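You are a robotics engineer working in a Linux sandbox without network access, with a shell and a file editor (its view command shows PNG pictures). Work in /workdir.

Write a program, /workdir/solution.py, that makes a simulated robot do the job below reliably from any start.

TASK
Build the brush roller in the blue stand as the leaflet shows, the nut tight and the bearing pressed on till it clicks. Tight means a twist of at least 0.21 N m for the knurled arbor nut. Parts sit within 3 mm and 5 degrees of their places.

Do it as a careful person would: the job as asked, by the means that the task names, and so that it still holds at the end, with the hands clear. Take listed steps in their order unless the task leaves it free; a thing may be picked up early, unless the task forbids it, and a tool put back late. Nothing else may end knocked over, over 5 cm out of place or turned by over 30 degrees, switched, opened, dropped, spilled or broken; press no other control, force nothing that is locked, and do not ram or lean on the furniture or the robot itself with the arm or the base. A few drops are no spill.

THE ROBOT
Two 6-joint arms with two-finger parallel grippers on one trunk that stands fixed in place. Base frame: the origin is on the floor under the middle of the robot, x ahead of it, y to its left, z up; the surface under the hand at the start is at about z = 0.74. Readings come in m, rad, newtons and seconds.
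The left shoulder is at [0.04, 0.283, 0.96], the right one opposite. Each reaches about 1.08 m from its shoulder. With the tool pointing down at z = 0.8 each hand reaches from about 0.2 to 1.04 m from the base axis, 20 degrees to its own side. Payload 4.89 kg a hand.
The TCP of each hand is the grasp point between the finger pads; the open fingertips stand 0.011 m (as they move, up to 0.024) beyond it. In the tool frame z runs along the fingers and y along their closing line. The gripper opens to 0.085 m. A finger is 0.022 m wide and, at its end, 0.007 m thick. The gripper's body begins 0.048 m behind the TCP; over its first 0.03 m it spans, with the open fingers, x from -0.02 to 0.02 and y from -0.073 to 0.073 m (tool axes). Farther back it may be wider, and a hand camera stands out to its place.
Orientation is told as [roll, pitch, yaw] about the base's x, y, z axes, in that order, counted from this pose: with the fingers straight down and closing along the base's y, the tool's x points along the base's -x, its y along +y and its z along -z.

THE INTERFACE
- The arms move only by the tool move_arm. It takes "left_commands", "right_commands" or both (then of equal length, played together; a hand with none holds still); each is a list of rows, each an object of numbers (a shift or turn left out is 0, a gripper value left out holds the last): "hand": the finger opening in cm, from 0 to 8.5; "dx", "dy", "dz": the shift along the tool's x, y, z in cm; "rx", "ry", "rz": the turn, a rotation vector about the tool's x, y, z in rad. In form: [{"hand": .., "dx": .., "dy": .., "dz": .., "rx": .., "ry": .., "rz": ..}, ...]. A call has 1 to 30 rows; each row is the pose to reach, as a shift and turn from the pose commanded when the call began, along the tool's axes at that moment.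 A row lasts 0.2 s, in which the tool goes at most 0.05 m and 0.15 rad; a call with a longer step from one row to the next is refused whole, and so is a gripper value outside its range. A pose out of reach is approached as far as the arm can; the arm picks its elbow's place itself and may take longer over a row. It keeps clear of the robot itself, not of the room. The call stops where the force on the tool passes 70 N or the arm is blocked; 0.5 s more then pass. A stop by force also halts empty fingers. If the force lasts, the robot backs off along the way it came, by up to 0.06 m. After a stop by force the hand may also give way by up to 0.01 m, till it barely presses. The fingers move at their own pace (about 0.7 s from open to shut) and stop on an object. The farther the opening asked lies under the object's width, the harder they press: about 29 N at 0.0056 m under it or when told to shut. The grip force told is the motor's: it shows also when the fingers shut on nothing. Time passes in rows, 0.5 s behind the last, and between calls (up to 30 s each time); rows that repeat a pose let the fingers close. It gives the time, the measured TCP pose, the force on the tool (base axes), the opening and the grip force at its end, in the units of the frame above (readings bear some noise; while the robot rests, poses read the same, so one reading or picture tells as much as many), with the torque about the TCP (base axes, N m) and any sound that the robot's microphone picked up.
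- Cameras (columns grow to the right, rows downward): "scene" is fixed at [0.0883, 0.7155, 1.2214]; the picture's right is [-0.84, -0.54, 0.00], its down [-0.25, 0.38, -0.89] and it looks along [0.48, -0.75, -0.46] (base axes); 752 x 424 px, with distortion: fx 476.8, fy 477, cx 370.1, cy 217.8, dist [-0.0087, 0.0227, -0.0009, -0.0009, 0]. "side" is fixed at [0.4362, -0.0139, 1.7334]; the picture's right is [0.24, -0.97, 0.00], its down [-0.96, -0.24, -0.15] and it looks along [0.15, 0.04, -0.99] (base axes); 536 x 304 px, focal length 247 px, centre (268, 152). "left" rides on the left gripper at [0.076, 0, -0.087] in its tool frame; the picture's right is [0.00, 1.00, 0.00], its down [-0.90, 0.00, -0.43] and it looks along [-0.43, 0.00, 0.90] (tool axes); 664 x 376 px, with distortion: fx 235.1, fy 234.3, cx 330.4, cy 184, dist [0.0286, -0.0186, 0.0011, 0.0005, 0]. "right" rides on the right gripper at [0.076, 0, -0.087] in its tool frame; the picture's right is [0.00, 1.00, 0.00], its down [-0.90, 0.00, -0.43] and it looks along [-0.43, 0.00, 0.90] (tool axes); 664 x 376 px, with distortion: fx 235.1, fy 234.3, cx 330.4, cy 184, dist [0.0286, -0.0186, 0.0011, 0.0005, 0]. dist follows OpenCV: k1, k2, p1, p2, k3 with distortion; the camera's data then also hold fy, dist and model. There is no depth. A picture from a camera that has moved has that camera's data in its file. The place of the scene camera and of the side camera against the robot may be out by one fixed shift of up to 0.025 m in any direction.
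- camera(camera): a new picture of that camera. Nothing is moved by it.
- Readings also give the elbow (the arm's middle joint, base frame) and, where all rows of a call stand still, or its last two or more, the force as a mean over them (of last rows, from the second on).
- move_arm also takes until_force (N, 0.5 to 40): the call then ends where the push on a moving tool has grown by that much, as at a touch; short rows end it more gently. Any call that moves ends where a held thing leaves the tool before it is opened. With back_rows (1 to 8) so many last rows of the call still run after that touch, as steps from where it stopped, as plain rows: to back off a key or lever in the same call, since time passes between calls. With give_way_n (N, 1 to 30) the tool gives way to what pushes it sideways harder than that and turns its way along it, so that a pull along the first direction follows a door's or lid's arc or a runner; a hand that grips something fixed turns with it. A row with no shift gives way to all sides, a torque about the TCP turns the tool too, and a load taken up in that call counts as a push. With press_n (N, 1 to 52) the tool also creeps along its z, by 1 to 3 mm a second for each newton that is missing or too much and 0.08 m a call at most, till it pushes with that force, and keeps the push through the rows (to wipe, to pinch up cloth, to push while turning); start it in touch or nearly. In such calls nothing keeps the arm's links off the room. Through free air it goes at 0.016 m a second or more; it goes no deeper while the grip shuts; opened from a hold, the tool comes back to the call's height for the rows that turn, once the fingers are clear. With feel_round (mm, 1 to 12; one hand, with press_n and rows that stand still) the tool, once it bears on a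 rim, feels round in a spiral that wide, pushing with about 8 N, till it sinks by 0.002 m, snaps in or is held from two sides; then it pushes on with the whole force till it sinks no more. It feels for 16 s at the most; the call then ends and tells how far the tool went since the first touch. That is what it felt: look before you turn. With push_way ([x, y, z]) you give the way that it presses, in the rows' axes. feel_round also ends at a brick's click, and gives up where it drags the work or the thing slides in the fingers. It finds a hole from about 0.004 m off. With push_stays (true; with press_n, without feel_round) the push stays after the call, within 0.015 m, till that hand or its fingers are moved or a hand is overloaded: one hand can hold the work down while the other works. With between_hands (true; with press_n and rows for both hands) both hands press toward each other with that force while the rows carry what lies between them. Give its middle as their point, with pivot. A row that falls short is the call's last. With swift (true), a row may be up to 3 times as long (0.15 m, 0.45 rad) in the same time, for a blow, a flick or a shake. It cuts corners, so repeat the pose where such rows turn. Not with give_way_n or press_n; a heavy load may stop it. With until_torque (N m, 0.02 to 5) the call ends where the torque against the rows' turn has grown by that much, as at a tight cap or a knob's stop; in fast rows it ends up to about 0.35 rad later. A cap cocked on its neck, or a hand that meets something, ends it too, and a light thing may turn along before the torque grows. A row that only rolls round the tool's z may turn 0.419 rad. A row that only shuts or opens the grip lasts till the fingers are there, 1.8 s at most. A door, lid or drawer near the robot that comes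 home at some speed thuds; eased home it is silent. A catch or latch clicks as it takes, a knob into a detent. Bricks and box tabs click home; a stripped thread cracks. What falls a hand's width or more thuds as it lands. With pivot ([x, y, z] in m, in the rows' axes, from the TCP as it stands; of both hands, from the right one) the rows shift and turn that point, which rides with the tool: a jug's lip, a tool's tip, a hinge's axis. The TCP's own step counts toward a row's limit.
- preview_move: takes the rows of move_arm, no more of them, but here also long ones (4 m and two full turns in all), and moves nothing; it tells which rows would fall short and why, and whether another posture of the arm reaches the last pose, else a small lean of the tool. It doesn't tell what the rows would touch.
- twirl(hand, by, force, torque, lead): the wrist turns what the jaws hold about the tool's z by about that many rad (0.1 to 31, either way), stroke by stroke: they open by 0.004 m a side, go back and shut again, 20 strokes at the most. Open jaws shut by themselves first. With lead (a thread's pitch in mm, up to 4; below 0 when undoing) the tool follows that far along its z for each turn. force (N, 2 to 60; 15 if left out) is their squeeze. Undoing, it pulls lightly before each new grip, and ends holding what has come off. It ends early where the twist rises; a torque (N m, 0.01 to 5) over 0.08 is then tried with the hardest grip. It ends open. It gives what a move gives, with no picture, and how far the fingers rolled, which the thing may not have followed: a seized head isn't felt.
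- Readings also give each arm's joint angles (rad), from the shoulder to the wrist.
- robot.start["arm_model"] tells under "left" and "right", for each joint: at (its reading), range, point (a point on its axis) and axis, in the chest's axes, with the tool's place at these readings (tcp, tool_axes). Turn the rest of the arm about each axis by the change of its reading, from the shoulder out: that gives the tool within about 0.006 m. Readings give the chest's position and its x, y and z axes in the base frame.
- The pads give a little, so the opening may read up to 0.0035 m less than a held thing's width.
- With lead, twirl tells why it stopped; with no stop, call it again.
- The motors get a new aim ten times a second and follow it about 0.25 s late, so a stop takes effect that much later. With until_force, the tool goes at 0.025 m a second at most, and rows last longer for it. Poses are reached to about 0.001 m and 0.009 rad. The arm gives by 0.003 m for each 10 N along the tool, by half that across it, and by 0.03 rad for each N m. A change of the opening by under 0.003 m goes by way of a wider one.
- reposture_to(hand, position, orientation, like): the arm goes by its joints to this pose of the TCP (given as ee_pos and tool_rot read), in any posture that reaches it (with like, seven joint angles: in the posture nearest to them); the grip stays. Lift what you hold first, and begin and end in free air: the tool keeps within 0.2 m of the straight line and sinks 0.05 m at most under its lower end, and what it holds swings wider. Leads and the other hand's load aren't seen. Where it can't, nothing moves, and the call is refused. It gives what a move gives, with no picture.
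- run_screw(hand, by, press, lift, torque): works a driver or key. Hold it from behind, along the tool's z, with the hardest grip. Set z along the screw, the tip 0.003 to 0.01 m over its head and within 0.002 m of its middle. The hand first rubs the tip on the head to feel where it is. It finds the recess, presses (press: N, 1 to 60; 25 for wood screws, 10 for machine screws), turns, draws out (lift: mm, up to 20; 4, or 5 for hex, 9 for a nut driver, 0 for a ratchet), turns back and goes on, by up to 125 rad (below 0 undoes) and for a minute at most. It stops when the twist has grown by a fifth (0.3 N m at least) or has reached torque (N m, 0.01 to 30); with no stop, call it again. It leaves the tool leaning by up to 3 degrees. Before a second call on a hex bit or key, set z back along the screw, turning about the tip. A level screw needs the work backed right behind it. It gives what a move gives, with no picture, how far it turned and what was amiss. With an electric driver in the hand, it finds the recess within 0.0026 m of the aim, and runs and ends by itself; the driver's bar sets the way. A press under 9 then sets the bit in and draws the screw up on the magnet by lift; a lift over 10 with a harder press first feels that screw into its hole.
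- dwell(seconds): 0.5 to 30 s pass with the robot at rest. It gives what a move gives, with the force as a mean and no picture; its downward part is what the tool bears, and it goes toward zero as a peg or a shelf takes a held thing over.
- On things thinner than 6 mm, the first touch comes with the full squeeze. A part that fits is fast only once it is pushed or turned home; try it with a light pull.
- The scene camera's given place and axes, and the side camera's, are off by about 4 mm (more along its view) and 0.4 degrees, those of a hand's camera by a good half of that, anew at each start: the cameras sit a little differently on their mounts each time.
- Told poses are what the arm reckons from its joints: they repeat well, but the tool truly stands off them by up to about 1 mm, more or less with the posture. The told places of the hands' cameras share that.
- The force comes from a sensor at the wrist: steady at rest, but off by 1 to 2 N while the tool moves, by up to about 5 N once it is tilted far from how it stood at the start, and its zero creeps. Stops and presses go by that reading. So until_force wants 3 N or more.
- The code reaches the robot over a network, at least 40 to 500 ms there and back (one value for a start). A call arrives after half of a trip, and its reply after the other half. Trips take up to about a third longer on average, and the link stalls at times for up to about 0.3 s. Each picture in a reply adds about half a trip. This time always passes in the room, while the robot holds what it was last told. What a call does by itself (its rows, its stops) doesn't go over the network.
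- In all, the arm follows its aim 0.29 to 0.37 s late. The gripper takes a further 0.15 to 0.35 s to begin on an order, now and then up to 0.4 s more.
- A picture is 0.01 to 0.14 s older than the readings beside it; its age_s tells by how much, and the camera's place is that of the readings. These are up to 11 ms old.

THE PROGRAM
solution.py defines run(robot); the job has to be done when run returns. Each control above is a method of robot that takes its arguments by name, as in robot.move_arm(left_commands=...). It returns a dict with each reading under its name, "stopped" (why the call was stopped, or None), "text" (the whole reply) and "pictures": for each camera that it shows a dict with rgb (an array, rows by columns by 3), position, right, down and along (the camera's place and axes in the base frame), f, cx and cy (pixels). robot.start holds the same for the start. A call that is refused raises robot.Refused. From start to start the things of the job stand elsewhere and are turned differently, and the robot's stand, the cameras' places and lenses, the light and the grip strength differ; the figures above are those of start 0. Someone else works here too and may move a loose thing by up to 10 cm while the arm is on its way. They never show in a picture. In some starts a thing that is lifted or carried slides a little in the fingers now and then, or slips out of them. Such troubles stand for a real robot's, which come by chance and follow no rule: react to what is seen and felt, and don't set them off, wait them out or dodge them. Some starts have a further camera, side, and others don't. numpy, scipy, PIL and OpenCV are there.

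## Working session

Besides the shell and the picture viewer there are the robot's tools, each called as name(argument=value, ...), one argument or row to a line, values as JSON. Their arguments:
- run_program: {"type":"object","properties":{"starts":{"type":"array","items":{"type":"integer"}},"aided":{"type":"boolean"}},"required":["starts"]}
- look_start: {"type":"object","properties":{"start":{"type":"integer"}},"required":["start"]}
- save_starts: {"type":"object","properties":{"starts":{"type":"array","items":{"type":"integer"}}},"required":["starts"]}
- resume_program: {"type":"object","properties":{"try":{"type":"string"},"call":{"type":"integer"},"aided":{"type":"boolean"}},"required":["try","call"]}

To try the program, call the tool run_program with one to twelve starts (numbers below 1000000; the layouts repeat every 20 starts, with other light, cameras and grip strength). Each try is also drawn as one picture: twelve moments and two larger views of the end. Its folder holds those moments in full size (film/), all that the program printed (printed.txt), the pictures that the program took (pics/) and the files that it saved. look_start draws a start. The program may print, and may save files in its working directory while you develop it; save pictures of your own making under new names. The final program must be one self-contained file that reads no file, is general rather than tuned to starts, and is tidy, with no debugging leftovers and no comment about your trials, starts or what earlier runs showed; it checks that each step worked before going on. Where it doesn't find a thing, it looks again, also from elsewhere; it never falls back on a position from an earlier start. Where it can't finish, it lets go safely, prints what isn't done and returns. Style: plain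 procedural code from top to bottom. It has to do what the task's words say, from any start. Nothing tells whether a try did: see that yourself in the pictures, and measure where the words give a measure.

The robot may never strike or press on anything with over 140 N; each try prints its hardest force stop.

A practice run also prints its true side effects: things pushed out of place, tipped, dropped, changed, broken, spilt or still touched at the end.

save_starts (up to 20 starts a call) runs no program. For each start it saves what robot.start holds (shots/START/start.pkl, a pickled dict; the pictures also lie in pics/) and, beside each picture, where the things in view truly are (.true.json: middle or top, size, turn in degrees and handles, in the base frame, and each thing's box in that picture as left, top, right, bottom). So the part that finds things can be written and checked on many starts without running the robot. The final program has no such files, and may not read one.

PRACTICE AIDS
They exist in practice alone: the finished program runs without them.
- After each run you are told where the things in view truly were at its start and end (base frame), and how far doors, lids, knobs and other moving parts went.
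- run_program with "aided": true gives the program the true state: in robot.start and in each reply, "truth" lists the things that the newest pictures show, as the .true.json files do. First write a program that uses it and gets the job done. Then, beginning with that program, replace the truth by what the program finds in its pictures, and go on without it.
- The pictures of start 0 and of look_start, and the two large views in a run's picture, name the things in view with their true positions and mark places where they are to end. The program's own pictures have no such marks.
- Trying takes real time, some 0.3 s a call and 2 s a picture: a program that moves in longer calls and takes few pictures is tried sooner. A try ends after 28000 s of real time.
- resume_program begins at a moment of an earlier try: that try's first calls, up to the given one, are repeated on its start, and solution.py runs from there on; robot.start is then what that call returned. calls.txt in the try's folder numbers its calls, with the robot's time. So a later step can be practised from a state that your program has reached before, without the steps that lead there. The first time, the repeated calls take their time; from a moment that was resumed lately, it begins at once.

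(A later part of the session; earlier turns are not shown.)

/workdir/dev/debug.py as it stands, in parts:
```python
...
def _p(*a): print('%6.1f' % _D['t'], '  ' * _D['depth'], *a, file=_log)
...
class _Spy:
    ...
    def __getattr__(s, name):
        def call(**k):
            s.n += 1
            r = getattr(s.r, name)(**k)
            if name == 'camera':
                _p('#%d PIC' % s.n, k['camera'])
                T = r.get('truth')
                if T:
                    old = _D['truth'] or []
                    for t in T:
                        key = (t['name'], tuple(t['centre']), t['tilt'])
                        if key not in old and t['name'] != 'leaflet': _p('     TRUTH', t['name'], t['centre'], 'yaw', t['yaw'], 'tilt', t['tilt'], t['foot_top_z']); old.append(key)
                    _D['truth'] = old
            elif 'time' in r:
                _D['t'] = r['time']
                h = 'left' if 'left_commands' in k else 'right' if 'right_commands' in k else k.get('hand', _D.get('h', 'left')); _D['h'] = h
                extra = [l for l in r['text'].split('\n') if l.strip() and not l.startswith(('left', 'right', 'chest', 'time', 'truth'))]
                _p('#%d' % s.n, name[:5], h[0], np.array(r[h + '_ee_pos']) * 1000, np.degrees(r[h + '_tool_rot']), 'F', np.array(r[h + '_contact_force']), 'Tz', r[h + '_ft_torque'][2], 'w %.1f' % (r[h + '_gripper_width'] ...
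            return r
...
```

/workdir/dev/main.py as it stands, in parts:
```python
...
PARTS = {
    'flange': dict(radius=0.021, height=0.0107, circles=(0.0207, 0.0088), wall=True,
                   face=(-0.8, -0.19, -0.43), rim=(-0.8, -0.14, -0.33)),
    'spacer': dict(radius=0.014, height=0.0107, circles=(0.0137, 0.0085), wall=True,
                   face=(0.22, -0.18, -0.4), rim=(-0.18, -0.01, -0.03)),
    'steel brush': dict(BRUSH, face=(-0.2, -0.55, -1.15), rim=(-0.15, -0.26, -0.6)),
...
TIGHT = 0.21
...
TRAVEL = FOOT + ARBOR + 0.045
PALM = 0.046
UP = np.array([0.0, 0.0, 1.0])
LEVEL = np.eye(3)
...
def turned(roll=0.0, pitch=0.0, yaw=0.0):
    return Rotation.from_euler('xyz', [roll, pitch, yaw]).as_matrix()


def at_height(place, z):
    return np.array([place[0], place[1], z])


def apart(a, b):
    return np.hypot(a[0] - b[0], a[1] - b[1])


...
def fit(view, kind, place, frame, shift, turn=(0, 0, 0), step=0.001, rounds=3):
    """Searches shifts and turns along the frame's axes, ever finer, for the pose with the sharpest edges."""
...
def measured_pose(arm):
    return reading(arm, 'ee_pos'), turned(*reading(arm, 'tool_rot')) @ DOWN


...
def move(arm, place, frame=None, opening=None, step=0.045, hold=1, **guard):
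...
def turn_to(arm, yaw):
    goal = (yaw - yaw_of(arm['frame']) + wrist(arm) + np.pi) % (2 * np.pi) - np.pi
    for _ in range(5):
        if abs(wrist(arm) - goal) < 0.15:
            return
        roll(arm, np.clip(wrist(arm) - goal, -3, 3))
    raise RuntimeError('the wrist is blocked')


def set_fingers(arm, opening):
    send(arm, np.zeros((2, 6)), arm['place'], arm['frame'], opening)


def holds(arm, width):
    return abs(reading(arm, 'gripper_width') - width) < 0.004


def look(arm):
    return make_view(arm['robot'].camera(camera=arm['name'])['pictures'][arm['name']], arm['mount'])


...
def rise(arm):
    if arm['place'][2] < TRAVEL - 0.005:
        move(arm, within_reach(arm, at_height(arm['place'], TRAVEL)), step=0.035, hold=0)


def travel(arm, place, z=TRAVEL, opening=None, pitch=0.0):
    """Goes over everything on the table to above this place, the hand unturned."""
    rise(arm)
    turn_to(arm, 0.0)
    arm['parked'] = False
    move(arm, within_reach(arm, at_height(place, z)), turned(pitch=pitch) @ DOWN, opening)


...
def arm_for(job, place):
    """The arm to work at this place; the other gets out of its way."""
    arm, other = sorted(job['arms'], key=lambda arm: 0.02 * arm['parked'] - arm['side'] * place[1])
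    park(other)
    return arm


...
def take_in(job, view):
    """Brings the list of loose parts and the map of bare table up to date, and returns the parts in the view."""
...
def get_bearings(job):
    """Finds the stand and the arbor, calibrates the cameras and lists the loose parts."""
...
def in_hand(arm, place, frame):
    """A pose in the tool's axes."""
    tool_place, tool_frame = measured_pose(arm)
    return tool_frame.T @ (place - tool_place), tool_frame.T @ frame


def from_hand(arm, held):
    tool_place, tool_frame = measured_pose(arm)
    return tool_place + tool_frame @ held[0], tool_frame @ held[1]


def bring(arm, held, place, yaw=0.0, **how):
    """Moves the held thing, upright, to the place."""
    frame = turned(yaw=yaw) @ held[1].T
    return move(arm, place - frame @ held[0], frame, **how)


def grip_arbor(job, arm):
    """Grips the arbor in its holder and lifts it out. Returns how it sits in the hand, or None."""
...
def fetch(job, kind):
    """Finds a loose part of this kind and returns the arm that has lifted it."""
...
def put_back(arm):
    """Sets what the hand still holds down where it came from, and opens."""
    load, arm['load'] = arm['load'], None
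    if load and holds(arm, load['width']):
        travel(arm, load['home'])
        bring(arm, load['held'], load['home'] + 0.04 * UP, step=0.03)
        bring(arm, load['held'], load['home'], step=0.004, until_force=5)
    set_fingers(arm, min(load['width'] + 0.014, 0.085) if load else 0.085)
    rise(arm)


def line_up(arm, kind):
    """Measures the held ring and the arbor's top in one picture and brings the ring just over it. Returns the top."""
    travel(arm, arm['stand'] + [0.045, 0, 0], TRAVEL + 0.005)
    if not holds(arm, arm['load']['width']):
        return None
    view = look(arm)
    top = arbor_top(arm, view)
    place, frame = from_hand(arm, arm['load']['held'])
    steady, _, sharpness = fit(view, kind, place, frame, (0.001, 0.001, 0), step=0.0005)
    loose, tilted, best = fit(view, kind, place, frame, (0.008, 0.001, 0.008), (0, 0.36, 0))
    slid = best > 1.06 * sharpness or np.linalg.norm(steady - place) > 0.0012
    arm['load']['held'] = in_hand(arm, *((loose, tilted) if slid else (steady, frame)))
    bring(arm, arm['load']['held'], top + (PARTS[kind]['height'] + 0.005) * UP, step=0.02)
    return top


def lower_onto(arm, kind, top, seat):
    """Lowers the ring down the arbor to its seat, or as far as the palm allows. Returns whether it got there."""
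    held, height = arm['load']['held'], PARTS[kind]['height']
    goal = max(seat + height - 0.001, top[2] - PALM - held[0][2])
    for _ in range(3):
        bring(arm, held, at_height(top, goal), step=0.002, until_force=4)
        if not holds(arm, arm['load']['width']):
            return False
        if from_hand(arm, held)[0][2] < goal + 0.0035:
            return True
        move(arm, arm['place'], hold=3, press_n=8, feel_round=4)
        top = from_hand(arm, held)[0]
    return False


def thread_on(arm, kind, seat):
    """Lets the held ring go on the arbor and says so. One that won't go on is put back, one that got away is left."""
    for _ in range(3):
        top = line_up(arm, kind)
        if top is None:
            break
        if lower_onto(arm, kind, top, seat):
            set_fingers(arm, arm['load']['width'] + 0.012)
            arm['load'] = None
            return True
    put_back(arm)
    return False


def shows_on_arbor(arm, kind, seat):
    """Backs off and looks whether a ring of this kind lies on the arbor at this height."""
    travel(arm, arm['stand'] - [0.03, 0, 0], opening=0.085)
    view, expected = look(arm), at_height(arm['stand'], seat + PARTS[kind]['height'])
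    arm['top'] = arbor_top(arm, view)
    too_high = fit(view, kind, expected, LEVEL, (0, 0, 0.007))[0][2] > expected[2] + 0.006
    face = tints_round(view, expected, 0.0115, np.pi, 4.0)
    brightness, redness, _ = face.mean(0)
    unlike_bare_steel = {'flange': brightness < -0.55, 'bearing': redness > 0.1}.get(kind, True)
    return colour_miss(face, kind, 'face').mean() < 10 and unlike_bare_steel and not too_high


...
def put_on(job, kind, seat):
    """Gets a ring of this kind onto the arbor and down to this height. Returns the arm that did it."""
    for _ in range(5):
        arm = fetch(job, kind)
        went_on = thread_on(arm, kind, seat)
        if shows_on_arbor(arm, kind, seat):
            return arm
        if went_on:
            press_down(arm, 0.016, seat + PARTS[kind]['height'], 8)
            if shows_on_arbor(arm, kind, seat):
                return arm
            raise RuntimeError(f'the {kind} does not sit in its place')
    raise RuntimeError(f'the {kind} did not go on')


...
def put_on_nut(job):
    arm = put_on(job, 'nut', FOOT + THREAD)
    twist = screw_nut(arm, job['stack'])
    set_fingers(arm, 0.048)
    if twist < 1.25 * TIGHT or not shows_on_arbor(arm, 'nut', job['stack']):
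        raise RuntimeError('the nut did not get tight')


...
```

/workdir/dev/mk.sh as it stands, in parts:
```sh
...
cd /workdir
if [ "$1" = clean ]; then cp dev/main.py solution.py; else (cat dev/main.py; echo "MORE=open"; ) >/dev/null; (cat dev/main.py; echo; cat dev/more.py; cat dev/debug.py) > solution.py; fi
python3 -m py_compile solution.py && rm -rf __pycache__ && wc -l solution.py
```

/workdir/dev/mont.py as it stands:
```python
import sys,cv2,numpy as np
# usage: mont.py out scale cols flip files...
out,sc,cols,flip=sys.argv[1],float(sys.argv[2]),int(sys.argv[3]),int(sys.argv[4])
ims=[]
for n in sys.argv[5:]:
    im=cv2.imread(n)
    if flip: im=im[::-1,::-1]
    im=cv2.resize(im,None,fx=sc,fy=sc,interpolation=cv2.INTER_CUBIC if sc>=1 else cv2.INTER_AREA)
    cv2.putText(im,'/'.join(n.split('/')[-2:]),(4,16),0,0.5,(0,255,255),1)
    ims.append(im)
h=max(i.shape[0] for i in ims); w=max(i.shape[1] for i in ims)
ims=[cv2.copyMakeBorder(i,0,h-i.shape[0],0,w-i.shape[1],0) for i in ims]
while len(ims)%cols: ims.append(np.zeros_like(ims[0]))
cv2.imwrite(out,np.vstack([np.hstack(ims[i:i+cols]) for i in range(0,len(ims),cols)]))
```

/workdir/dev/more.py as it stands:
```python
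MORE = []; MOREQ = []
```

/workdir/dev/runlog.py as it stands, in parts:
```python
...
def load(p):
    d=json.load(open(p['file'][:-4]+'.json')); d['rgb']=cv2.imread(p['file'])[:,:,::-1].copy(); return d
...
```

```bash
cd /workdir && for r in runs/015_*; do echo "== $r $(grep 'screw_nut ->' $r/log.txt) dwell: $(grep dwell $r/log.txt | grep -o 'Tz [-0-9.]*' | cut -c4- | tr '\n' ' ') grip $(grep -m1 -o 'w 3[0-9.]* [23][0-9.]* {.until_torque' $r/log.txt) strokes $(grep -c until_torque $r/log.txt) steps $(awk '/screw_nut \(/{f=1} /screw_nut ->/{f=0} f' $r/log.txt | grep -c move_)"; grep -n "feel_round\|press_down\|shows_on_arbor -> False\|grip_part -> False\|survey\|put_back" $r/log.txt | cut -c1-260; done; grep -h -B12 -A8 "feel_round" runs/015_*/log.txt | cut -c1-330 | head -60
```

```text
== runs/015_start40  674.8    screw_nut -> 0.4678 dwell: 0.23 0.21 0.27  grip w 32.8 39.2 {'until_torque strokes 8 steps 57
2:   0.0    survey (((0.5 -0.22 1.06 0) (0.74 -0.2 1.06 0.2) (0.5 0.28 1.06 0) (0.74 0.28 1.06 0.2)))
23:  16.2    survey -> (. . . .)
132: 140.1      put_back (left)
141: 143.9    shows_on_arbor -> False
303: 286.2      put_back (left)
312: 290.1    shows_on_arbor -> False
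314: 290.1      survey (((0.5 -0.22 1.06 0) (0.74 -0.2 1.06 0.2) (0.5 0.28 1.06 0) (0.74 0.28 1.06 0.2)))
325: 307.4      survey -> (. . . .)
409: 401.8        #193 move_ l [600.7  52.1 892.2] [-0.4 -0.2 -1.1] F [-1.3 -3.2  9.6] Tz 0.01 w 27.2 39.1 {'press_n': 8, 'feel_round': 4} the left tool went since the first touch: [0.0012, 0.0022, 0.0002]
457: 462.1        #214 move_ r [595.9  49.5 899.5] [ 0.   1.4 -1.2] F [10.  -2.3  5. ] Tz -0.03 w 54.0 37.9 {'press_n': 8, 'feel_round': 4} the right tool went since the first touch: [-0.0037, -0.0012, -0.0003]
683: 713.7    press_down (right 0.012 0.917 15)
== runs/015_start41  654.0    screw_nut -> 0.3455 dwell: 0.27  grip w 32.7 25.0 {'until_torque strokes 8 steps 89
2:   0.0    survey (((0.5 -0.22 1.06 0) (0.74 -0.2 1.06 0.2) (0.5 0.28 1.06 0) (0.74 0.28 1.06 0.2)))
23:  14.7    survey -> (. . . .)
410: 363.9      put_back (left)
419: 367.4    shows_on_arbor -> False
421: 367.4      survey (((0.5 -0.22 1.06 0) (0.74 -0.2 1.06 0.2) (0.5 0.28 1.06 0) (0.74 0.28 1.06 0.2)))
432: 383.8      survey -> (. . . .)
469: 435.1        #217 move_ l [647.5  98.4 915.6] [ 0.   5.3 -0.3] F [13.7 -1.   3.5] Tz -0.03 w 40.7 22.0 {'press_n': 8, 'feel_round': 4} the left tool went since the first touch: [-0.0047, -0.0012, -0.0004]
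682: 698.2    press_down (left 0.012 0.917 15)
== runs/015_start42  629.6    screw_nut -> 0.2918 dwell:  grip w 31.9 21.7 {'until_torque strokes 8 steps 89
2:   0.0    survey (((0.5 -0.22 1.06 0) (0.74 -0.2 1.06 0.2) (0.5 0.28 1.06 0) (0.74 0.28 1.06 0.2)))
23:  12.2    survey -> (. . . .)
89:  78.5    put_back (left)
201: 168.9      put_back (right)
210: 172.0    shows_on_arbor -> False
212: 172.0      survey (((0.5 -0.22 1.06 0) (0.74 -0.2 1.06 0.2) (0.5 0.28 1.06 0) (0.74 0.28 1.06 0.2)))
222: 183.7      survey -> (. . . .)
250: 208.5      put_back (right)
259: 212.0    shows_on_arbor -> False
261: 212.0      survey (((0.5 -0.22 1.06 0) (0.74 -0.2 1.06 0.2) (0.5 0.28 1.06 0) (0.74 0.28 1.06 0.2)))
271: 223.6      survey -> (. . . .)
446: 377.9        #216 move_ l [648.2  97.3 892. ] [ 0.7 -0.9 -1.1] F [5.5 3.5 6.8] Tz 0.1 w 27.3 21.9 {'press_n': 8, 'feel_round': 4} the left tool went since the first touch: [-0.0023, -0.0016, 0.0002]
747: 659.8    press_down (right 0.012 0.917 15)
== runs/015_start43  519.0    screw_nut -> 0.408 dwell: 0.18 0.22 0.23 0.23 0.26  grip w 32.8 38.9 {'until_torque strokes 8 steps 73
2:   0.0    survey (((0.5 -0.22 1.06 0) (0.74 -0.2 1.06 0.2) (0.5 0.28 1.06 0) (0.74 0.28 1.06 0.2)))
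23:  12.7    survey -> (. . . .)
234: 211.9        #117 move_ l [598.2  47.3 892.8] [ 1.1 -1.1 -0.7] F [ 5.7 11.3  6.3] Tz 0.01 w 27.2 39.4 {'press_n': 8, 'feel_round': 4} the left tool went since the first touch: [-0.0012, -0.0031, 0.0003]
615: 549.5    press_down (right 0.012 0.917 15)
== runs/015_start44  573.7    screw_nut -> 0.3727 dwell: 0.2 0.21 0.23  grip w 32.8 32.6 {'until_torque strokes 8 steps 89
2:   0.0    survey (((0.5 -0.22 1.06 0) (0.74 -0.2 1.06 0.2) (0.5 0.28 1.06 0) (0.74 0.28 1.06 0.2)))
23:  14.2    survey -> (. . . .)
216: 184.3      grip_part -> False
344: 305.1        #165 move_ l [647.3  -3.  891.8] [ 0.9 -0.9 -0.2] F [4.4 7.4 6.7] Tz -0.03 w 26.9 32.8 {'press_n': 8, 'feel_round': 4} the left tool went since the first touch: [-0.0024, -0.0024, 0.0002]
637: 601.2          #337 move_ r [649.    0.6 947.4] [-0.1 -0.2  0.1] F [-0.2  0.3  1.1] Tz 0.03 w 31.2 33.0 {'press_n': 8, 'feel_round': 4} the right tool went since the first touch: [0.0002, 0.0001, -0.0008] | heard: snap | stopped in row 4 (right hand): it 
== runs/015_start45  523.8    screw_nut -> 0.4944 dwell: 0.16 0.18 0.24  grip  strokes 8 steps 54
2:   0.0    survey (((0.5 -0.22 1.06 0) (0.74 -0.2 1.06 0.2) (0.5 0.28 1.06 0) (0.74 0.28 1.06 0.2)))
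23:  14.7    survey -> (. . . .)
594: 557.4    press_down (right 0.012 0.917 15)
== runs/015_start48  dwell:  grip  strokes 0 steps 0
2:   0.0    survey (((0.5 -0.22 1.06 0) (0.74 -0.2 1.06 0.2) (0.5 0.28 1.06 0) (0.74 0.28 1.06 0.2)))
23:  14.6    survey -> (. . . .)
89:  86.7    put_back (left)
98:  91.1    put_back (left)
105:  93.8    put_back (left)
112:  96.6    put_back (left)
== runs/015_start50  536.9    screw_nut -> 0.4073 dwell: 0.21 0.23 0.27  grip w 32.0 29.8 {'until_torque strokes 8 steps 81
2:   0.0    survey (((0.5 -0.22 1.06 0) (0.74 -0.2 1.06 0.2) (0.5 0.28 1.06 0) (0.74 0.28 1.06 0.2)))
23:  14.2    survey -> (. . . .)
386: 318.2    shows_on_arbor -> False
387: 318.2    press_down (right 0.016 0.8931 8)
634: 571.0    press_down (right 0.012 0.917 15)
 369.1      line_up (left spacer)
 372.1        #188 move_ l [644.8  49.9 989.9] [-0.1 -0.1  0. ] F [ 0.7 -0.2  0.3] Tz 0.02 w 27.7 38.8  
 372.1        #189 PIC left
 372.1             TRUTH spacer ring [0.645, 0.05, 0.969] yaw 174.0 tilt 0 [0.964, 0.975]
 372.1        fit (tip [600.1  50.  758. ]) -> ([599.6  49.5 758. ] R[0. 0. 0.] 5.325)
 372.1        fit (spacer [644.7  49.9 974.6]) -> ([644.5  49.9 974.6] R[-0.1 -0.1 -0. ] 3.998)
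 372.1        fit (spacer [644.7  49.9 974.6]) -> ([646.9  49.9 971.4] R[-0.1 -4.7  0. ] 4.162)
 374.9        #190 move_ l [599.4  49.7 971. ] [-0.1 -0.1  0. ] F [ 0.4  0.3 -0.1] Tz 0.01 w 27.7 39.2  
 374.9      line_up -> [599.6  49.5 940. ]
 374.9      lower_onto (left spacer [599.6  49.5 940. ] 0.8614)
 379.9        #191 move_ l [599.5  49.7 932.8] [-0.1 -0.1  0. ] F [ 0.5 -0.1 -0.4] Tz 0.02 w 27.7 38.9 {'until_force': 4} 
 382.0        #192 move_ l [599.6  49.6 924.5] [-0.1 -0.1  0. ] F [-0.5  0.2 -0.4] Tz -0.03 w 27.7 38.6 {'until_force': 4} stopped in row 7 (left hand): the force on the tool changed by as much as was asked; the commanded pose now lies on the row's line, as far along as the tool got
 401.8        #193 move_ l [600.7  52.1 892.2] [-0.4 -0.2 -1.1] F [-1.3 -3.2  9.6] Tz 0.01 w 27.2 39.1 {'press_n': 8, 'feel_round': 4} the left tool went since the first touch: [0.0012, 0.0022, 0.0002]
 403.3        #194 move_ l [600.9  51.3 892.1] [-0.1  0.1  0.3] F [ 0.4 -2.9  4.5] Tz -0.05 w 27.2 38.7 {'until_force': 4} 
 403.3      lower_onto -> True
 405.5      #195 move_ l [600.8  51.2 892.1] [-0.1  0.   0.3] F [-0.3 -0.3  0.5] Tz 0.01 w 40.0 0.1  
 405.5    thread_on -> True
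 405.5    shows_on_arbor (left spacer 0.8614)
 407.1      #196 move_ l [600.8  53.  981.8] [0.3 0.3 0.3] F [-0.1  0.2 -0.3] Tz 0.0 w 40.0 0.0  
 409.2      #197 move_ l [569.6  50.4 982.9] [0.3 0.2 0.3] F [0.6 0.4 0.3] Tz 0.02 w 85.1 0.1  
 409.2      #198 PIC left
--
 430.2      line_up (right nylon brush)
 432.6        #209 move_ r [645.7  50.6 989. ] [-0.1 -0.2 -0.1] F [-0.8 -0.3 -0.9] Tz 0.0 w 54.0 38.6  
 432.6        #210 PIC right
 432.6             TRUTH nylon wheel brush [0.647, 0.051, 0.973] yaw 33.0 tilt 1 [0.962, 0.984]
 432.6        fit (tip [599.9  50.1 758. ]) -> ([599.7  50.4 758. ] R[0. 0. 0.] 4.72)
 432.6        fit (nylon brush [646.   50.6 988. ]) -> ([644.3  51.1 988. ] R[-0.1 -0.2 -0.1] 3.737)
 432.6        fit (nylon brush [646.   50.6 988. ]) -> ([646.1  50.7 983. ] R[-0.1 -2.5 -0.1] 4.639)
 435.0        #211 move_ r [599.9  50.4 971.7] [-0.2  2.4 -0.1] F [-0.2 -0.6 -0.7] Tz -0.01 w 54.0 36.9  
 435.0      line_up -> [599.7  50.4 940. ]
 435.0      lower_onto (right nylon brush [599.7  50.4 940. ] 0.8721)
 439.8        #212 move_ r [600.3  51.  934.9] [-0.2  2.4 -0.1] F [-0.4 -0.2 -0.7] Tz 0.01 w 54.0 37.6 {'until_force': 4} 
 444.3        #213 move_ r [599.8  50.5 904.5] [-0.2  2.2 -0.1] F [ 0.1  0.  -3.6] Tz -0.01 w 54.0 37.7 {'until_force': 4} stopped in row 18 (right hand): the force on the tool changed by as much as was asked; the commanded pose now lies on the row's line, as far along as the tool got
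 462.1        #214 move_ r [595.9  49.5 899.5] [ 0.   1.4 -1.2] F [10.  -2.3  5. ] Tz -0.03 w 54.0 37.9 {'press_n': 8, 'feel_round': 4} the right tool went since the first touch: [-0.0037, -0.0012, -0.0003]
 463.5        #215 move_ r [596.5  49.9 899.4] [ 0.   2.  -0.7] F [ 1.4 -0.8 -0.5] Tz -0.01 w 54.0 37.4 {'until_force': 4} stopped in row 2 (right hand): the force on the tool changed by as much as was asked; the commanded pose now lies on the row's line, as far along as the tool got
 463.5      lower_onto -> True
 465.3      #216 move_ r [596.5  49.9 899.4] [ 0.   1.9 -0.7] F [-0.5 -0.8 -0.4] Tz -0.01 w 67.2 0.1  
 465.3    thread_on -> True
 465.3    shows_on_arbor (right nylon brush 0.8721)
 466.9      #217 move_ r [596.5  49.2 985.2] [ 0.   1.9 -0.7] F [-1.2 -0.6 -0.5] Tz -0.02 w 67.2 0.1  
 469.2      #218 move_ r [569.6  50.3 984.9] [ 0.1  0.2 -0.2] F [-0.3 -0.2 -0.3] Tz 0.0 w 85.1 0.1  
 469.2      #219 PIC right
--
 405.1      line_up (left flange)
 406.8        #212 move_ l [713.4 309.7 985.1] [ 0.2  0.  -0.3] F [ 0.3  1.3 -0.6] Tz 0.0 w 42.2 24.3  
 408.9        #213 move_ l [695.3  99.6 989.6] [-0.2  0.1  0.2] F [-0.6  0.6 -1. ] Tz 0.0 w 41.4 23.9  
 408.9        #214 PIC left
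 408.9             TRUTH arbor flange [0.696, 0.1, 0.973] yaw -127.0 tilt 7 [0.963, 0.982]
 408.9        fit (tip [649.3  99.9 758. ]) -> ([649.2  99.5 758. ] R[0. 0. 0.] 4.772)
 408.9        fit (flange [695.9  99.6 975.2]) -> ([695.7 100.  975.2] R[-0.2  0.1  0.2] 3.544)
 408.9        fit (flange [695.9  99.6 975.2]) -> ([693.3  99.7 979.5] R[-0.2 -6.4  0.2] 4.817)
 411.3        #215 move_ l [653.   99.3 965.9] [0.1 6.5 0.3] F [ 0.3  0.5 -1. ] Tz 0.01 w 41.4 23.7  
 411.3      line_up -> [649.2  99.5 940. ]
 411.3      lower_onto (left flange [649.2  99.5 940. ] 0.8931)
 417.6        #216 move_ l [652.   99.4 916.1] [0.1 6.5 0.3] F [-1.2  1.1  0.1] Tz 0.02 w 41.4 24.3 {'until_force': 4} stopped in row 28 (left hand): the force on the tool changed by as much as was asked; the commanded pose now lies on the row's line, as far along as the tool got
 435.1        #217 move_ l [647.5  98.4 915.6] [ 0.   5.3 -0.3] F [13.7 -1.   3.5] Tz -0.03 w 40.7 22.0 {'press_n': 8, 'feel_round': 4} the left tool went since the first touch: [-0.0047, -0.0012, -0.0004]
 436.4        #218 move_ l [648.5  98.6 915.2] [0.1 5.4 0.1] F [ 3.2  0.3 -0.9] Tz -0.01 w 40.7 21.6 {'until_force': 4} stopped in row 3 (left hand): the force on the tool changed by as much as was asked; the commanded pose now lies on the row's line, as far along as the tool got
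 436.4      lower_onto -> True
 438.1      #219 move_ l [647.1  98.8 915.4] [0.1 5.4 0.1] F [ 0.2  1.2 -0.3] Tz 0.03 w 54.0 0.1  
```

```bash
cd /workdir && sed -n '78,100p;186,212p;236,262p' runs/015_start42/log.txt | cut -c1-230; echo; sed -n 205,222p runs/015_start44/log.txt | cut -c1-200; echo; sed -n 378,400p runs/015_start50/log.txt | cut -c1-200;  awk '/screw_nut \(/{f=1} /screw_nut ->/{f=0} f' runs/015_start42/log.txt | tail -50 | grep -o "Tz [-0-9.]* w [0-9.]*" | awk '{printf "%s/%s ",$2,$4}'; python3 dev/t_seat.py $(ls runs | grep 015 | grep -v 48) | cut -c5-80 | awk '$2>=0' | sort -k3,3 -s | head -80
```

```text
  66.0      #43 move_ l [718.4 261.8 984.4] [ 0.  -0.2 -0.3] F [ 0.4 -0.3 -0.7] Tz 0.01 w 45.3 0.1  
  67.1      #44 move_ l [719.4 259.8 965.1] [ 0.  -0.2 -0.3] F [ 1.3  0.4 -0.5] Tz 0.02 w 45.3 0.0  
  71.0      #45 move_ l [719.4 259.4 895.2] [ 0.  -0.2 -0.3] F [ 0.7  0.2 -0.8] Tz 0.01 w 45.3 0.1 {'until_force': 6} 
  71.0      #46 PIC left
  71.0      fit (arbor [719.7 260.  748. ]) -> ([720.6 259.8 748. ] R[0. 0. 0.] 3.641)
  72.2      #47 move_ l [720.3 259.9 894.3] [ 0.  -0.2 -0.3] F [ 0.8 -0.1 -0.7] Tz 0.0 w 45.3 0.0  
  73.9      #48 move_ l [720.3 259.8 894.4] [ 0.  -0.2 -0.3] F [ 0.4  0.1 -0.3] Tz 0.0 w 15.5 22.1  
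  75.9      #49 move_ l [720.2 260.2 964.2] [ 0.  -0.2 -0.3] F [ 0.3  0.  -3.1] Tz -0.01 w 12.1 21.7  
  75.9    grip_arbor -> ([  0.2  -0.  146.4] R[-180.    -0.2  179.7])
  77.0    #50 move_ l [720.4 259.9 961.5] [ 0.  -0.2 -0.3] F [ 1.1 -0.3 -2.7] Tz 0.0 w 12.1 22.0  
  78.5    #51 move_ l [717.7 192.5 967.6] [ 0.8 -0.2  0.1] F [ 0.   0.7 -1.1] Tz -0.01 w 0.0 17.9  stopped in row 5 (left hand): the held thing left the tool; the commanded pose is now the measured one
  78.5    put_back (left)
  80.0      #52 move_ l [717.2 192.9 966.7] [ 0.8 -0.2  0.1] F [ 0.1 -0.8  0.2] Tz 0.02 w 30.1 0.0  
  80.9      #53 move_ l [717.2 192.9 983.7] [ 0.8 -0.2  0.1] F [ 0.5 -0.1 -1.1] Tz -0.01 w 30.1 0.1  
  80.9    grip_arbor (left)
  80.9      confirm_arbor ([720.6 259.8 748. ])
  82.8        #54 move_ l [719.6 259.8 984.6] [0.1 0.2 0.1] F [ 1.2 -0.4 -0.2] Tz 0.0 w 85.3 0.0  
  82.8        #55 PIC left
  82.8        fit (arbor [720.6 259.8 748. ]) -> ([719.9 259.1 748. ] R[0. 0. 0.] 3.377)
  82.8      confirm_arbor -> [719.9 259.1 748. ]
  84.4      #56 move_ l [719.6 259.8 984.6] [0.1 0.2 0.1] F [ 0.4 -0.1 -0.3] Tz 0.0 w 45.3 0.1  
  85.5      #57 move_ l [720.4 259.  965.2] [0.1 0.2 0.1] F [0.5 0.3 0.2] Tz 0.01 w 45.3 0.0  
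  89.3      #58 move_ l [720.3 259.  895.2] [0.1 0.2 0.1] F [ 1.6 -0.4  0. ] Tz 0.02 w 45.3 0.1 {'until_force': 6} 
 158.3        #102 PIC right
 158.3        fit (steel brush [ 732.3 -201.   761. ]) -> ([ 732.3 -200.8  761. ] R[0. 0. 0.] 4.324)
 158.3        unlikeness (steel brush [ 732.3 -200.8  761. ]) -> 0.7714
 161.3        #103 move_ r [ 732.6 -201.   762.4] [ 0.1 -0.1  1.4] F [-0.2 -0.1  0.4] Tz 0.0 w 69.1 0.1 {'until_force': 7} 
 161.3        #104 PIC right
 161.3        fit (steel brush [ 732.3 -200.8  761. ]) -> ([ 732.3 -201.1  761. ] R[0. 0. 0.] 3.988)
 161.3        unlikeness (steel brush [ 732.3 -201.1  761. ]) -> 0.7946
 163.6        #105 move_ r [ 732.7 -201.   762.4] [ 0.  -0.1  1.4] F [-0.5  0.2  0.5] Tz 0.01 w 54.9 22.1  
 165.5        #106 move_ r [ 733.8 -201.7  935.2] [-0.1 -0.1  1.3] F [ 0.8 -0.8 -1.3] Tz -0.02 w 0.0 12.9  stopped in row 7 (right hand): the held thing left the tool; the commanded pose is now the measured one
 165.5      grip_part -> True
 165.5    fetch -> right
 165.5    thread_on (right steel brush 0.8087)
 165.5      line_up (right steel brush)
 166.6        #107 move_ r [ 732.3 -201.   987.6] [-0.1 -0.4  1.4] F [-0.5  0.5 -1.1] Tz -0.02 w 0.0 12.3  
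 168.9        #108 move_ r [693.3 100.3 991.6] [0.1 0.  0.3] F [-0.3 -0.2  0.1] Tz 0.0 w 0.0 12.3  
 168.9      put_back (right)
 170.7        #109 move_ r [693.5 100.1 991.8] [0.2 0.  0.3] F [-0.1 -0.3  0.6] Tz 0.0 w 69.1 0.0  
 170.7    thread_on -> False
 170.7    shows_on_arbor (right steel brush 0.8087)
 172.0      #110 move_ r [619.2  99.9 985.8] [-0.1 -0.2 -0.2] F [-0.4 -0.2 -0.1] Tz -0.01 w 85.3 0.1  
 172.0      #111 PIC right
 172.0           TRUTH steel wheel brush [0.734, -0.195, 0.75] yaw 18.0 tilt 0 [0.74, 0.761]
 172.0      fit (tip [649.8  99.5 758. ]) -> ([649.9  99.4 758. ] R[0. 0. 0.] 4.351)
 172.0      fit (steel brush [649.8  99.5 829.7]) -> ([649.8  99.5 830.4] R[0. 0. 0.] 2.317)
 172.0    shows_on_arbor -> False
 172.0    fetch (steel brush)
 172.0      survey (((0.5 -0.22 1.06 0) (0.74 -0.2 1.06 0.2) (0.5 0.28 1.06 0) (0.74 0.28 1.06 0.2)))
 197.8        fit (steel brush [ 732.3 -195.7  761. ]) -> ([ 732.4 -195.2  761. ] R[0. 0. 0.] 4.395)
 197.8        unlikeness (steel brush [ 732.4 -195.2  761. ]) -> 0.6572
 200.6        #127 move_ r [ 732.3 -195.8  762.1] [0.  0.2 1.6] F [ 0.  -0.1  0.2] Tz -0.01 w 69.1 0.0 {'until_force': 7} 
 200.6        #128 PIC right
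 200.6        fit (steel brush [ 732.4 -195.2  761. ]) -> ([ 732.3 -195.4  761. ] R[0. 0. 0.] 4.118)
 200.6        unlikeness (steel brush [ 732.3 -195.4  761. ]) -> 0.6612
 203.1        #129 move_ r [ 732.3 -195.8  762.3] [0.  0.2 1.6] F [ 0.  -0.3  0.3] Tz 0.0 w 54.9 21.7  
 205.2        #130 move_ r [ 732.6 -196.   944.5] [-0.1 -0.1  1.6] F [ 0.   0.2 -1.1] Tz -0.01 w 0.0 17.4  stopped in row 7 (right hand): the held thing left the tool; the commanded pose is now the measured one
 205.2      grip_part -> True
 205.2    fetch -> right
 205.2    thread_on (right steel brush 0.8087)
 205.2      line_up (right steel brush)
 206.2        #131 move_ r [ 732.3 -195.8  986.1] [-0.1 -0.2  1.6] F [-0.1 -0.1 -0.6] Tz -0.03 w 0.0 18.0  
 208.5        #132 move_ r [694.4 100.  990.4] [-0.1  0.1  0. ] F [-0.2 -0.7 -0.4] Tz -0.01 w 0.0 18.0  
 208.5      put_back (right)
 210.8        #133 move_ r [694.5 100.2 990.6] [0. 0. 0.] F [-0.4  0.  -0.1] Tz -0.01 w 69.8 0.1  
 210.8    thread_on -> False
 210.8    shows_on_arbor (right steel brush 0.8087)
 212.0      #134 move_ r [619.7  99.2 985. ] [ 0.  -0.1  0. ] F [-0.3  0.2 -0.2] Tz -0.01 w 85.3 0.0  
 212.0      #135 PIC right
 212.0           TRUTH steel wheel brush [0.733, -0.195, 0.75] yaw 11.0 tilt 0 [0.74, 0.761]
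 212.0      fit (tip [649.8  99.5 758. ]) -> ([650.   99.3 758. ] R[0. 0. 0.] 4.308)
 212.0      fit (steel brush [649.8  99.5 829.7]) -> ([649.8  99.5 833.7] R[0. 0. 0.] 2.229)
 212.0    shows_on_arbor -> False
 212.0    fetch (steel brush)
 212.0      survey (((0.5 -0.22 1.06 0) (0.74 -0.2 1.06 0.2) (0.5 0.28 1.06 0) (0.74 0.28 1.06 0.2)))
 214.7        #136 move_ r [ 499.6 -219.8 1058.8] [ 0.1 -0.1  0. ] F [-0.1  0.2  0.1] Tz -0.01 w 85.3 0.0  

 180.1      #105 move_ l [710.4 314.1 983.6] [0.2 0.1 0. ] F [-0.6 -0.5 -0.6] Tz -0.02 w 85.1 0.1  
 180.1      #106 PIC left
 180.1      take_in () -> (flange[822.3 107.7 750.7]0.1 spacer[698.3 315.3 750.7]0.1 spacer[655.7 390.  750.7]0.2)
 182.4      #107 move_ l [698.8 315.2 984.1] [ 0.1 -0.1  0.1] F [ 0.6 -0.3 -0.7] Tz -0.03 w 85.1 0.1  
 182.4      grip_part (left spacer[698.3 315.3 750.7]0.1)
 182.4        clear_yaw ([698.3 315.3 766. ] 0.042) -> (0.0446 0.03958)
 184.3        #108 move_ l [698.3 315.  810.1] [ 0.1 -0.1  2.6] F [ 0.6 -0.8 -0.4] Tz -0.02 w 41.9 0.1  
 184.3        #109 PIC left
 184.3             TRUTH spacer ring [0.71, 0.372, 0.745] yaw 156.0 tilt 0 [0.74, 0.751]
 184.3             TRUTH bench bin [1.075, 0.51, 0.77] yaw -87.0 tilt 0 [0.74, 0.8]
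 184.3        fit (spacer [698.3 315.3 750.7]) -> ([703.6 307.2 750.7] R[0. 0. 0.] 1.083)
 184.3      grip_part -> False
 186.3      #110 move_ l [698.9 315.5 984.5] [ 0.1 -0.2  2.6] F [ 0.  -0.8 -0.5] Tz -0.02 w 41.9 0.0  
 188.0      #111 move_ l [713.6 315.8 985. ] [-0.2  0.2  0.1] F [-0.3 -0.7 -0.2] Tz -0.02 w 85.1 0.1  
 188.0      #112 PIC left
 188.0      take_in () -> (flange[822.  107.7 750.7]0.1 spacer[710.  371.3 750.7]0.2 spacer[655.7 390.  750.7]0.2)
 190.6      #113 move_ l [724.6 371.5 984.8] [-0.2  0.2  0.1] F [ 0.5 -0.8 -0.2] Tz -0.02 w 85.1 0.1  
 190.6      #114 PIC left

 315.1    thread_on -> True
 315.1    shows_on_arbor (right nylon brush 0.8721)
 316.5      #175 move_ r [649.6 -49.3 984.9] [ 0.  -0.1 -0.2] F [-0.3 -1.1 -1.2] Tz 0.0 w 67.7 0.0  
 318.2      #176 move_ r [620.7 -49.3 985.1] [0.  0.  0.2] F [ 0.7 -0.5  0.3] Tz 0.01 w 85.3 0.3  
 318.2      #177 PIC right
 318.2           TRUTH nylon wheel brush [0.65, -0.05, 0.883] yaw -8.0 tilt 0 [0.872, 0.893]
 318.2      fit (tip [650.4 -49.3 758. ]) -> ([650.4 -49.  758. ] R[0. 0. 0.] 5.367)
 318.2      fit (nylon brush [650.4 -49.3 893.1]) -> ([650.4 -49.3 900.9] R[0. 0. 0.] 4.418)
 318.2    shows_on_arbor -> False
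 318.2    press_down (right 0.016 0.8931 8)
 320.2      #178 move_ r [650.6 -49.1 984.4] [0.  0.1 0.3] F [ 0.  -0.1 -0.4] Tz 0.0 w 20.4 0.0  
 325.8      #179 move_ r [650.3 -49.2 918.4] [0.  0.1 0.3] F [ 0.3 -0.4  1.5] Tz 0.02 w 20.4 0.0 {'until_force': 8} 
 325.8    shows_on_arbor (right nylon brush 0.8721)
 326.9      #180 move_ r [650.3 -49.2 984.4] [0.  0.1 0.3] F [-0.3  0.5 -1.3] Tz 0.0 w 20.4 0.0  
 328.7      #181 move_ r [620.4 -48.9 984.9] [ 0.   0.1 -0.3] F [ 0.2 -0.4  0.3] Tz 0.01 w 85.3 0.0  
 328.7      #182 PIC right
 328.7      fit (tip [650.4 -49.3 758. ]) -> ([650.7 -49.3 758. ] R[0. 0. 0.] 5.351)
 328.7      fit (nylon brush [650.4 -49.3 893.1]) -> ([650.4 -49.3 890.4] R[0. 0. 0.] 4.169)
 328.7    shows_on_arbor -> True
 328.7  put_on -> right
 328.7  put_on (flange 0.8931)
 328.7    fetch (flange)
 330.7      #183 move_ r [776.  -27.6 983.9] [ 0.   0.1 -0.3] F [-0.5 -0.6 -0.6] Tz 0.01 w 85.3 0.0  
-0.01/31.9 -0.25/32.9 -0.02/45.3 -0.02/45.3 -0.02/45.3 -0.02/32.9 0.03/32.9 0.15/32.9 0.11/32.9 0.08/32.9 -0.02/31.9 0.21/31.9 0.2/32.5 0.17/32.9 0.14/32.9 0.08/32.9 -0.01/32.5 0.2/31.9 -0.01/45.6 -0.02/45.6 -0.01/45.6 0.02/31.9 0.22/32.5 0.2/32.9 0.17/32.9 0.12/32.9 0.05/32.5 0.09/31.9 0.24/32.5 0.21/32.9 0.17/32.9 0.12/32.9 0.06/32.5 0.13/31.9 -0.02/45.6 -0.02/45.6 -0.02/45.6 -0.04/31.9 0.25/31.9 0.21/32.5 0.18/32.9 0.13/32.9 0.07/32.9 -0.03/31.9 0.28/31.9 0.23/32.5 0.18/32.9 0.13/32.9 0.09/32.9 -0.02/31.9 start40 8 bearing      [-0.39 -0.1  -0.22] miss   10.0 dz  -7.3 sh 3.6 |    
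start40 3 brass brush  [-0.17 -0.15 -0.34] miss   30.7 dz  -4.1 sh 2.5 | spa
start40 0 flange       [-0.13 -0.2  -0.43] miss    3.6 dz   7.3 sh 2.1 | ste
start40 6 flange       [-0.05 -0.06 -0.14] miss   10.8 dz  -3.0 sh 3.3 | nut
start40 7 nut          [-0.37  0.25 -0.11] miss   70.9 dz  -2.3 sh 3.0 | bea
start40 5 nylon brush  [-0.4   0.04  0.37] miss   20.6 dz   5.3 sh 3.1 | fla
start40 2 spacer       [-0.39 -0.48 -1.08] miss   33.4 dz  -4.4 sh 2.5 | bra
start40 4 spacer       [-0.1  -0.09 -0.21] miss    4.5 dz  -7.3 sh 2.3 | nyl
start40 1 steel brush  [-0.84 -0.19 -0.43] miss   14.9 dz   2.0 sh 2.7 | spaTraceback (most recent call last):
  File "/workdir/dev/t_seat.py", line 14, in <module>
    pl=M.at_height(p['stand'],tops[max(k,0)])
                              ~~~~^^^^^^^^^^
IndexError: index 9 is out of bounds for axis 0 with size 9
```

```bash
cd /workdir && python3 -c "
import json
T=json.load(open('shots/0/pics/000_scene.true.json'))
print({k:v for k,v in T.items() if k!='things'})
for t in T['things'][:2]: print(t)
"; cd runs/015_start48/pics; ls | tail -12; python3 ../../../dev/mont.py /tmp/m.png 1.4 2 0 $(ls *left.png | tail -5 | head -4)
```

```text
{'time_s': 0.0}
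{'name': 'arbor', 'centre': [0.67, 0.21, 0.839], 'size': [0.028, 0.028, 0.182], 'yaw': -78.0, 'tilt': 0, 'foot_top_z': [0.748, 0.93], 'box': [238, 170, 260, 252]}
{'name': 'arbor flange', 'centre': [0.587, 0.321, 0.745], 'size': [0.042, 0.042, 0.011], 'yaw': 175.0, 'tilt': 0, 'foot_top_z': [0.74, 0.751], 'box': [228, 300, 256, 322]}
047_left.json
047_left.png
052_left.json
052_left.png
058_left.json
058_left.png
069_left.json
069_left.png
073_left.json
073_left.png
076_left.json
076_left.png
```

View /tmp/m.png

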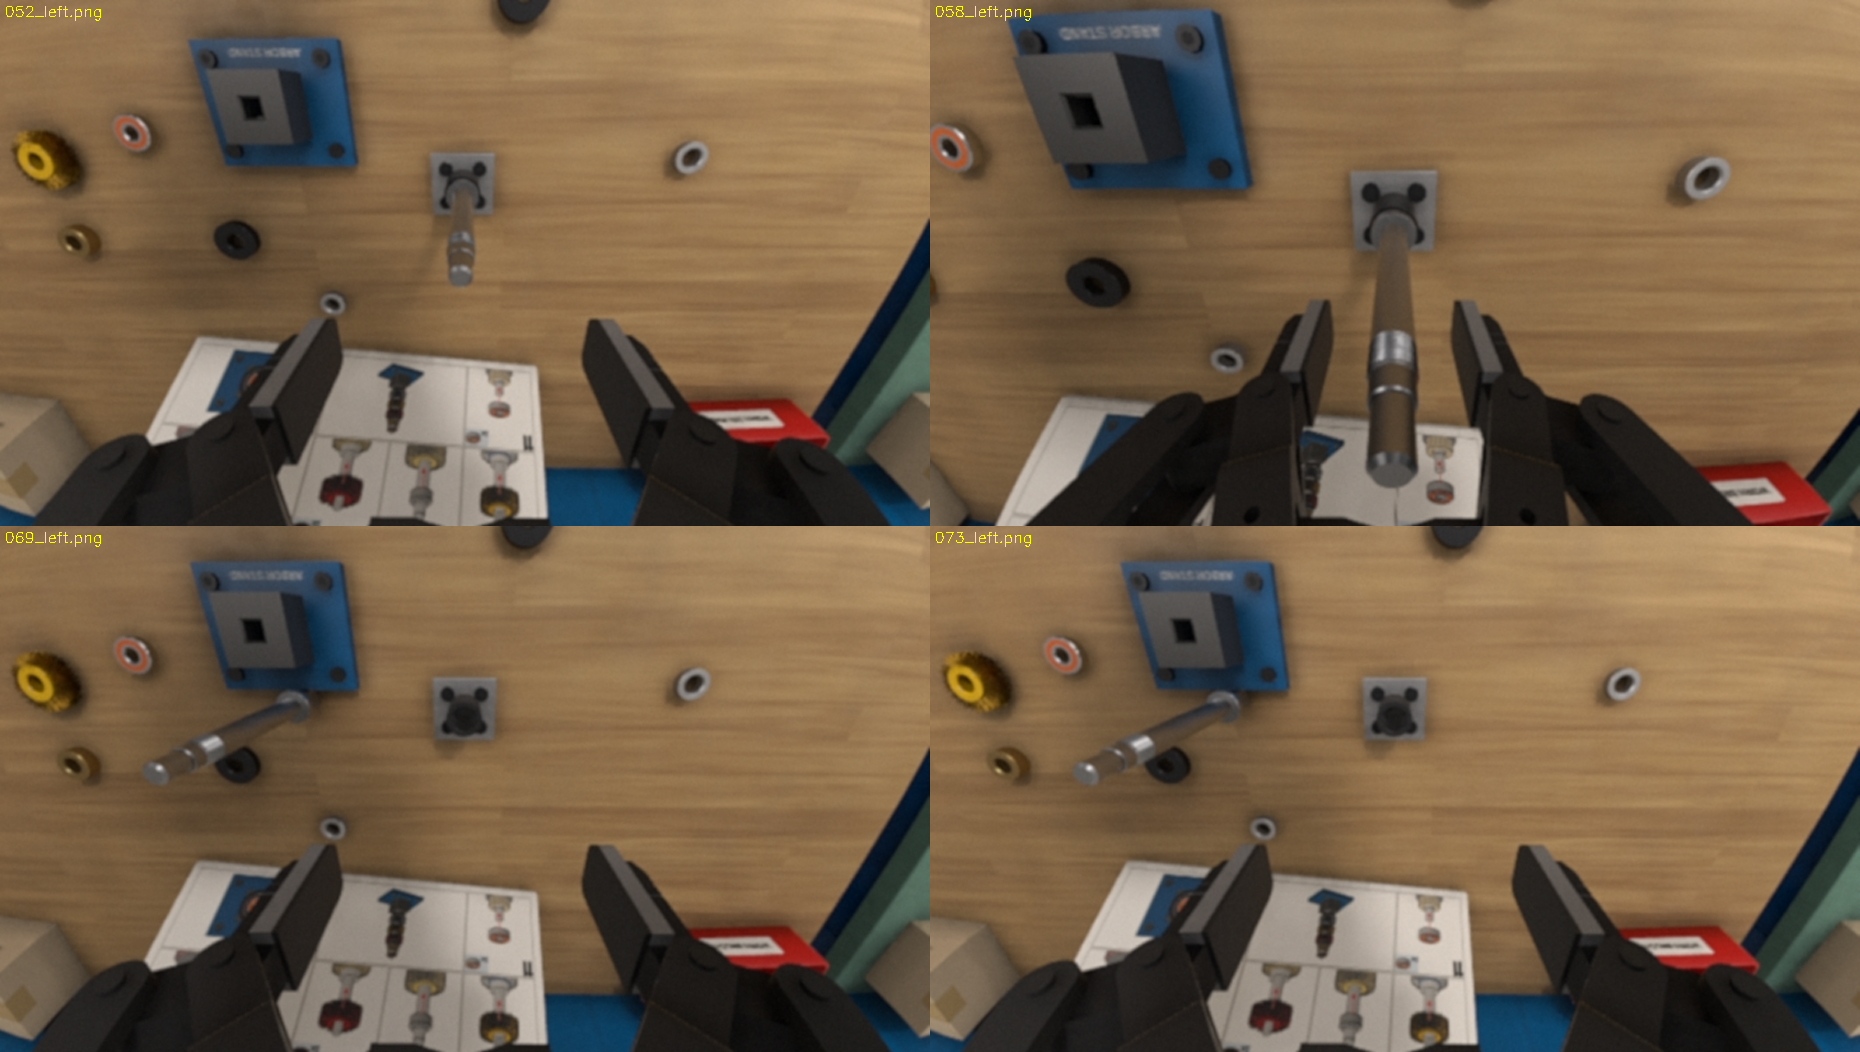

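```bash
cd /workdir && python3 - <<'EOF'
s=open('dev/main.py').read()
def rep(a,b):
    global s
    assert s.count(a)==1,(s.count(a),a)
    s=s.replace(a,b)
rep("- width) < 0.004","- width) < 0.003")
rep('''    loose, tilted, best = fit(view, kind, place, frame, (0.008, 0.001, 0.008), (0, 0.36, 0))
    slid = best > 1.06 * sharpness or np.linalg.norm(steady - place) > 0.0012
    arm['load']['held'] = in_hand(arm, *((loose, tilted) if slid else (steady, frame)))
''','''    loose, tilted, best = fit(view, kind, place, frame, (0.008, 0.001, 0.008), (0, 0.36, 0))
    slid = best > 1.1 * sharpness or np.linalg.norm(steady - place) > 0.0014
    arm['load']['held'] = in_hand(arm, *((loose, tilted @ turned(pitch=0.035)) if slid else (steady, frame)))
''')
a=s.index("def lower_onto("); b=s.index("def thread_on(")
s=s[:a]+'''def lower_onto(arm, kind, top, seat):
    """Lowers the ring down the arbor to its seat, or as far as it goes. Returns whether it is round the arbor."""
    held, height = arm['load']['held'], PARTS[kind]['height']
    goal = max(seat - 0.001, top[2] - PALM - held[0][2] - height)
    for force in (4, 9):
        bring(arm, held, at_height(top, goal + height), step=0.002, until_force=force)
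        if not holds(arm, arm['load']['width']):
            return False
        if from_hand(arm, held)[0][2] - height > top[2] - 0.005:
            move(arm, arm['place'], hold=3, press_n=8, feel_round=4)
            top = at_height(from_hand(arm, held)[0], top[2])
        elif from_hand(arm, held)[0][2] - height < goal + 0.004:
            break
    return from_hand(arm, held)[0][2] - height < top[2] - 0.009


'''+s[b:]
rep('''    too_high = fit(view, kind, expected, LEVEL, (0, 0, 0.007))[0][2] > expected[2] + 0.006
''','''    seated, lodged = (fit(view, kind, expected + lift * UP, LEVEL, (0, 0, 0.004))[2] for lift in (0.0, 0.011))
''')
rep("and unlike_bare_steel and not too_high","and unlike_bare_steel and lodged < max(1.2 * seated, 3.5)")
rep('''        went_on = thread_on(arm, kind, seat)
        if shows_on_arbor(arm, kind, seat):
            return arm
''','''        went_on = thread_on(arm, kind, seat)
        near = apart(arm['place'], arm['stand']) < 0.08
        if not went_on:
            take_in(job, look(arm))
        if near and shows_on_arbor(arm, kind, seat):
            return arm
''')
rep('''    travel(arm, arm['stand'] + [0.045, 0, 0], TRAVEL + 0.005)
    if not holds''','''    if holds(arm, arm['load']['width']):
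        travel(arm, arm['stand'] + [0.045, 0, 0], TRAVEL + 0.005)
    if not holds''')
rep("set_fingers(arm, min(load['width'] + 0.014, 0.085) if load else 0.085)\n    rise(arm)","set_fingers(arm, min(load['width'] + 0.014, 0.085) if load else 0.085)\n    rise(arm)\n    set_fingers(arm, 0.085)")
rep("twist < 1.25 * TIGHT","twist < 1.1 * TIGHT")
rep('''    for _ in range(5):
        arm = fetch(job, kind)''','''    for _ in range(8):
        arm = fetch(job, kind)''')
open('dev/main.py','w').write(s)
d=open('dev/debug.py').read()
d=d.replace("key = (t['name'], tuple(t['centre']), t['tilt'])","key = (t['name'], tuple(t['centre']), t['tilt'], t['yaw'] // 8)")
open('dev/debug.py','w').write(d)
EOF
cat > dev/exp_drop.py <<'EOF'
def run(robot):
    arms = [dict(robot=robot, name=name, side=side, reply=robot.start, mount=np.zeros(6), load=None, parked=False, clicked=False)
            for name, side in (('left', 1), ('right', -1))]
    for arm in arms:
        arm['place'], arm['frame'] = measured_pose(arm)
    job = dict(arms=arms, parts=[], stack=None)
    rng = np.random.default_rng(int(robot.start['pictures']['left']['rgb'].astype(int).sum()))
    get_bearings(job)
    arm = arm_for(job, job['holder'])
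    mid = (job['holder'] + arm['stand']) / 2
    def shots():
        travel(arm, mid + [0.03, 0, 0], 1.08, 0.085); look(arm)
        move(arm, at_height(mid + [0.03, 0.12, 0], 1.08)); look(arm)
        move(arm, at_height(mid + [0.03, -0.12, 0], 1.08)); look(arm)
    shots()
    held = grip_arbor(job, arm)
    goal = at_height(arm['stand'] + [0.06, 0, 0], arm['place'][2])
    share = rng.uniform(0.05, 1.0); speed = rng.choice([0.012, 0.025, 0.035])
    _p('DROP share', share, 'speed', speed)
    if rng.random() < 0.25:
        move(arm, goal, step=0.025); goal = at_height(arm['stand'], goal[2]); share = rng.uniform(0.2, 0.8); speed = 0.01
        _p('DROP over the stand', share)
    d = goal - arm['place']; n = int(np.linalg.norm(d) / speed) + 1; k = max(int(share * n) - 1, 0)
    loc = arm['frame'].T @ d * 100
    rows = [dict(dx=loc[0] * i / n, dy=loc[1] * i / n, dz=0.0, hand=0.0 if i <= k else 2.2) for i in range(1, n + 1)]
    arm['reply'] = robot.move_arm(**{arm['name'] + '_commands': rows}); arm['place'], arm['frame'] = measured_pose(arm)
    move(arm, at_height(arm['place'], 1.08))
    shots()
    r = robot.camera(camera='scene')
    c = [t['centre'] for t in r['truth'] if t['name'] == 'arbor']
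    if c:
        travel(arm, np.array(c[0]) + [0.015, 0, 0], 1.0); look(arm)
EOF
(cat dev/main.py dev/exp_drop.py dev/more.py dev/debug.py) > solution.py; python3 -m py_compile solution.py
```

```text
(no output)
```

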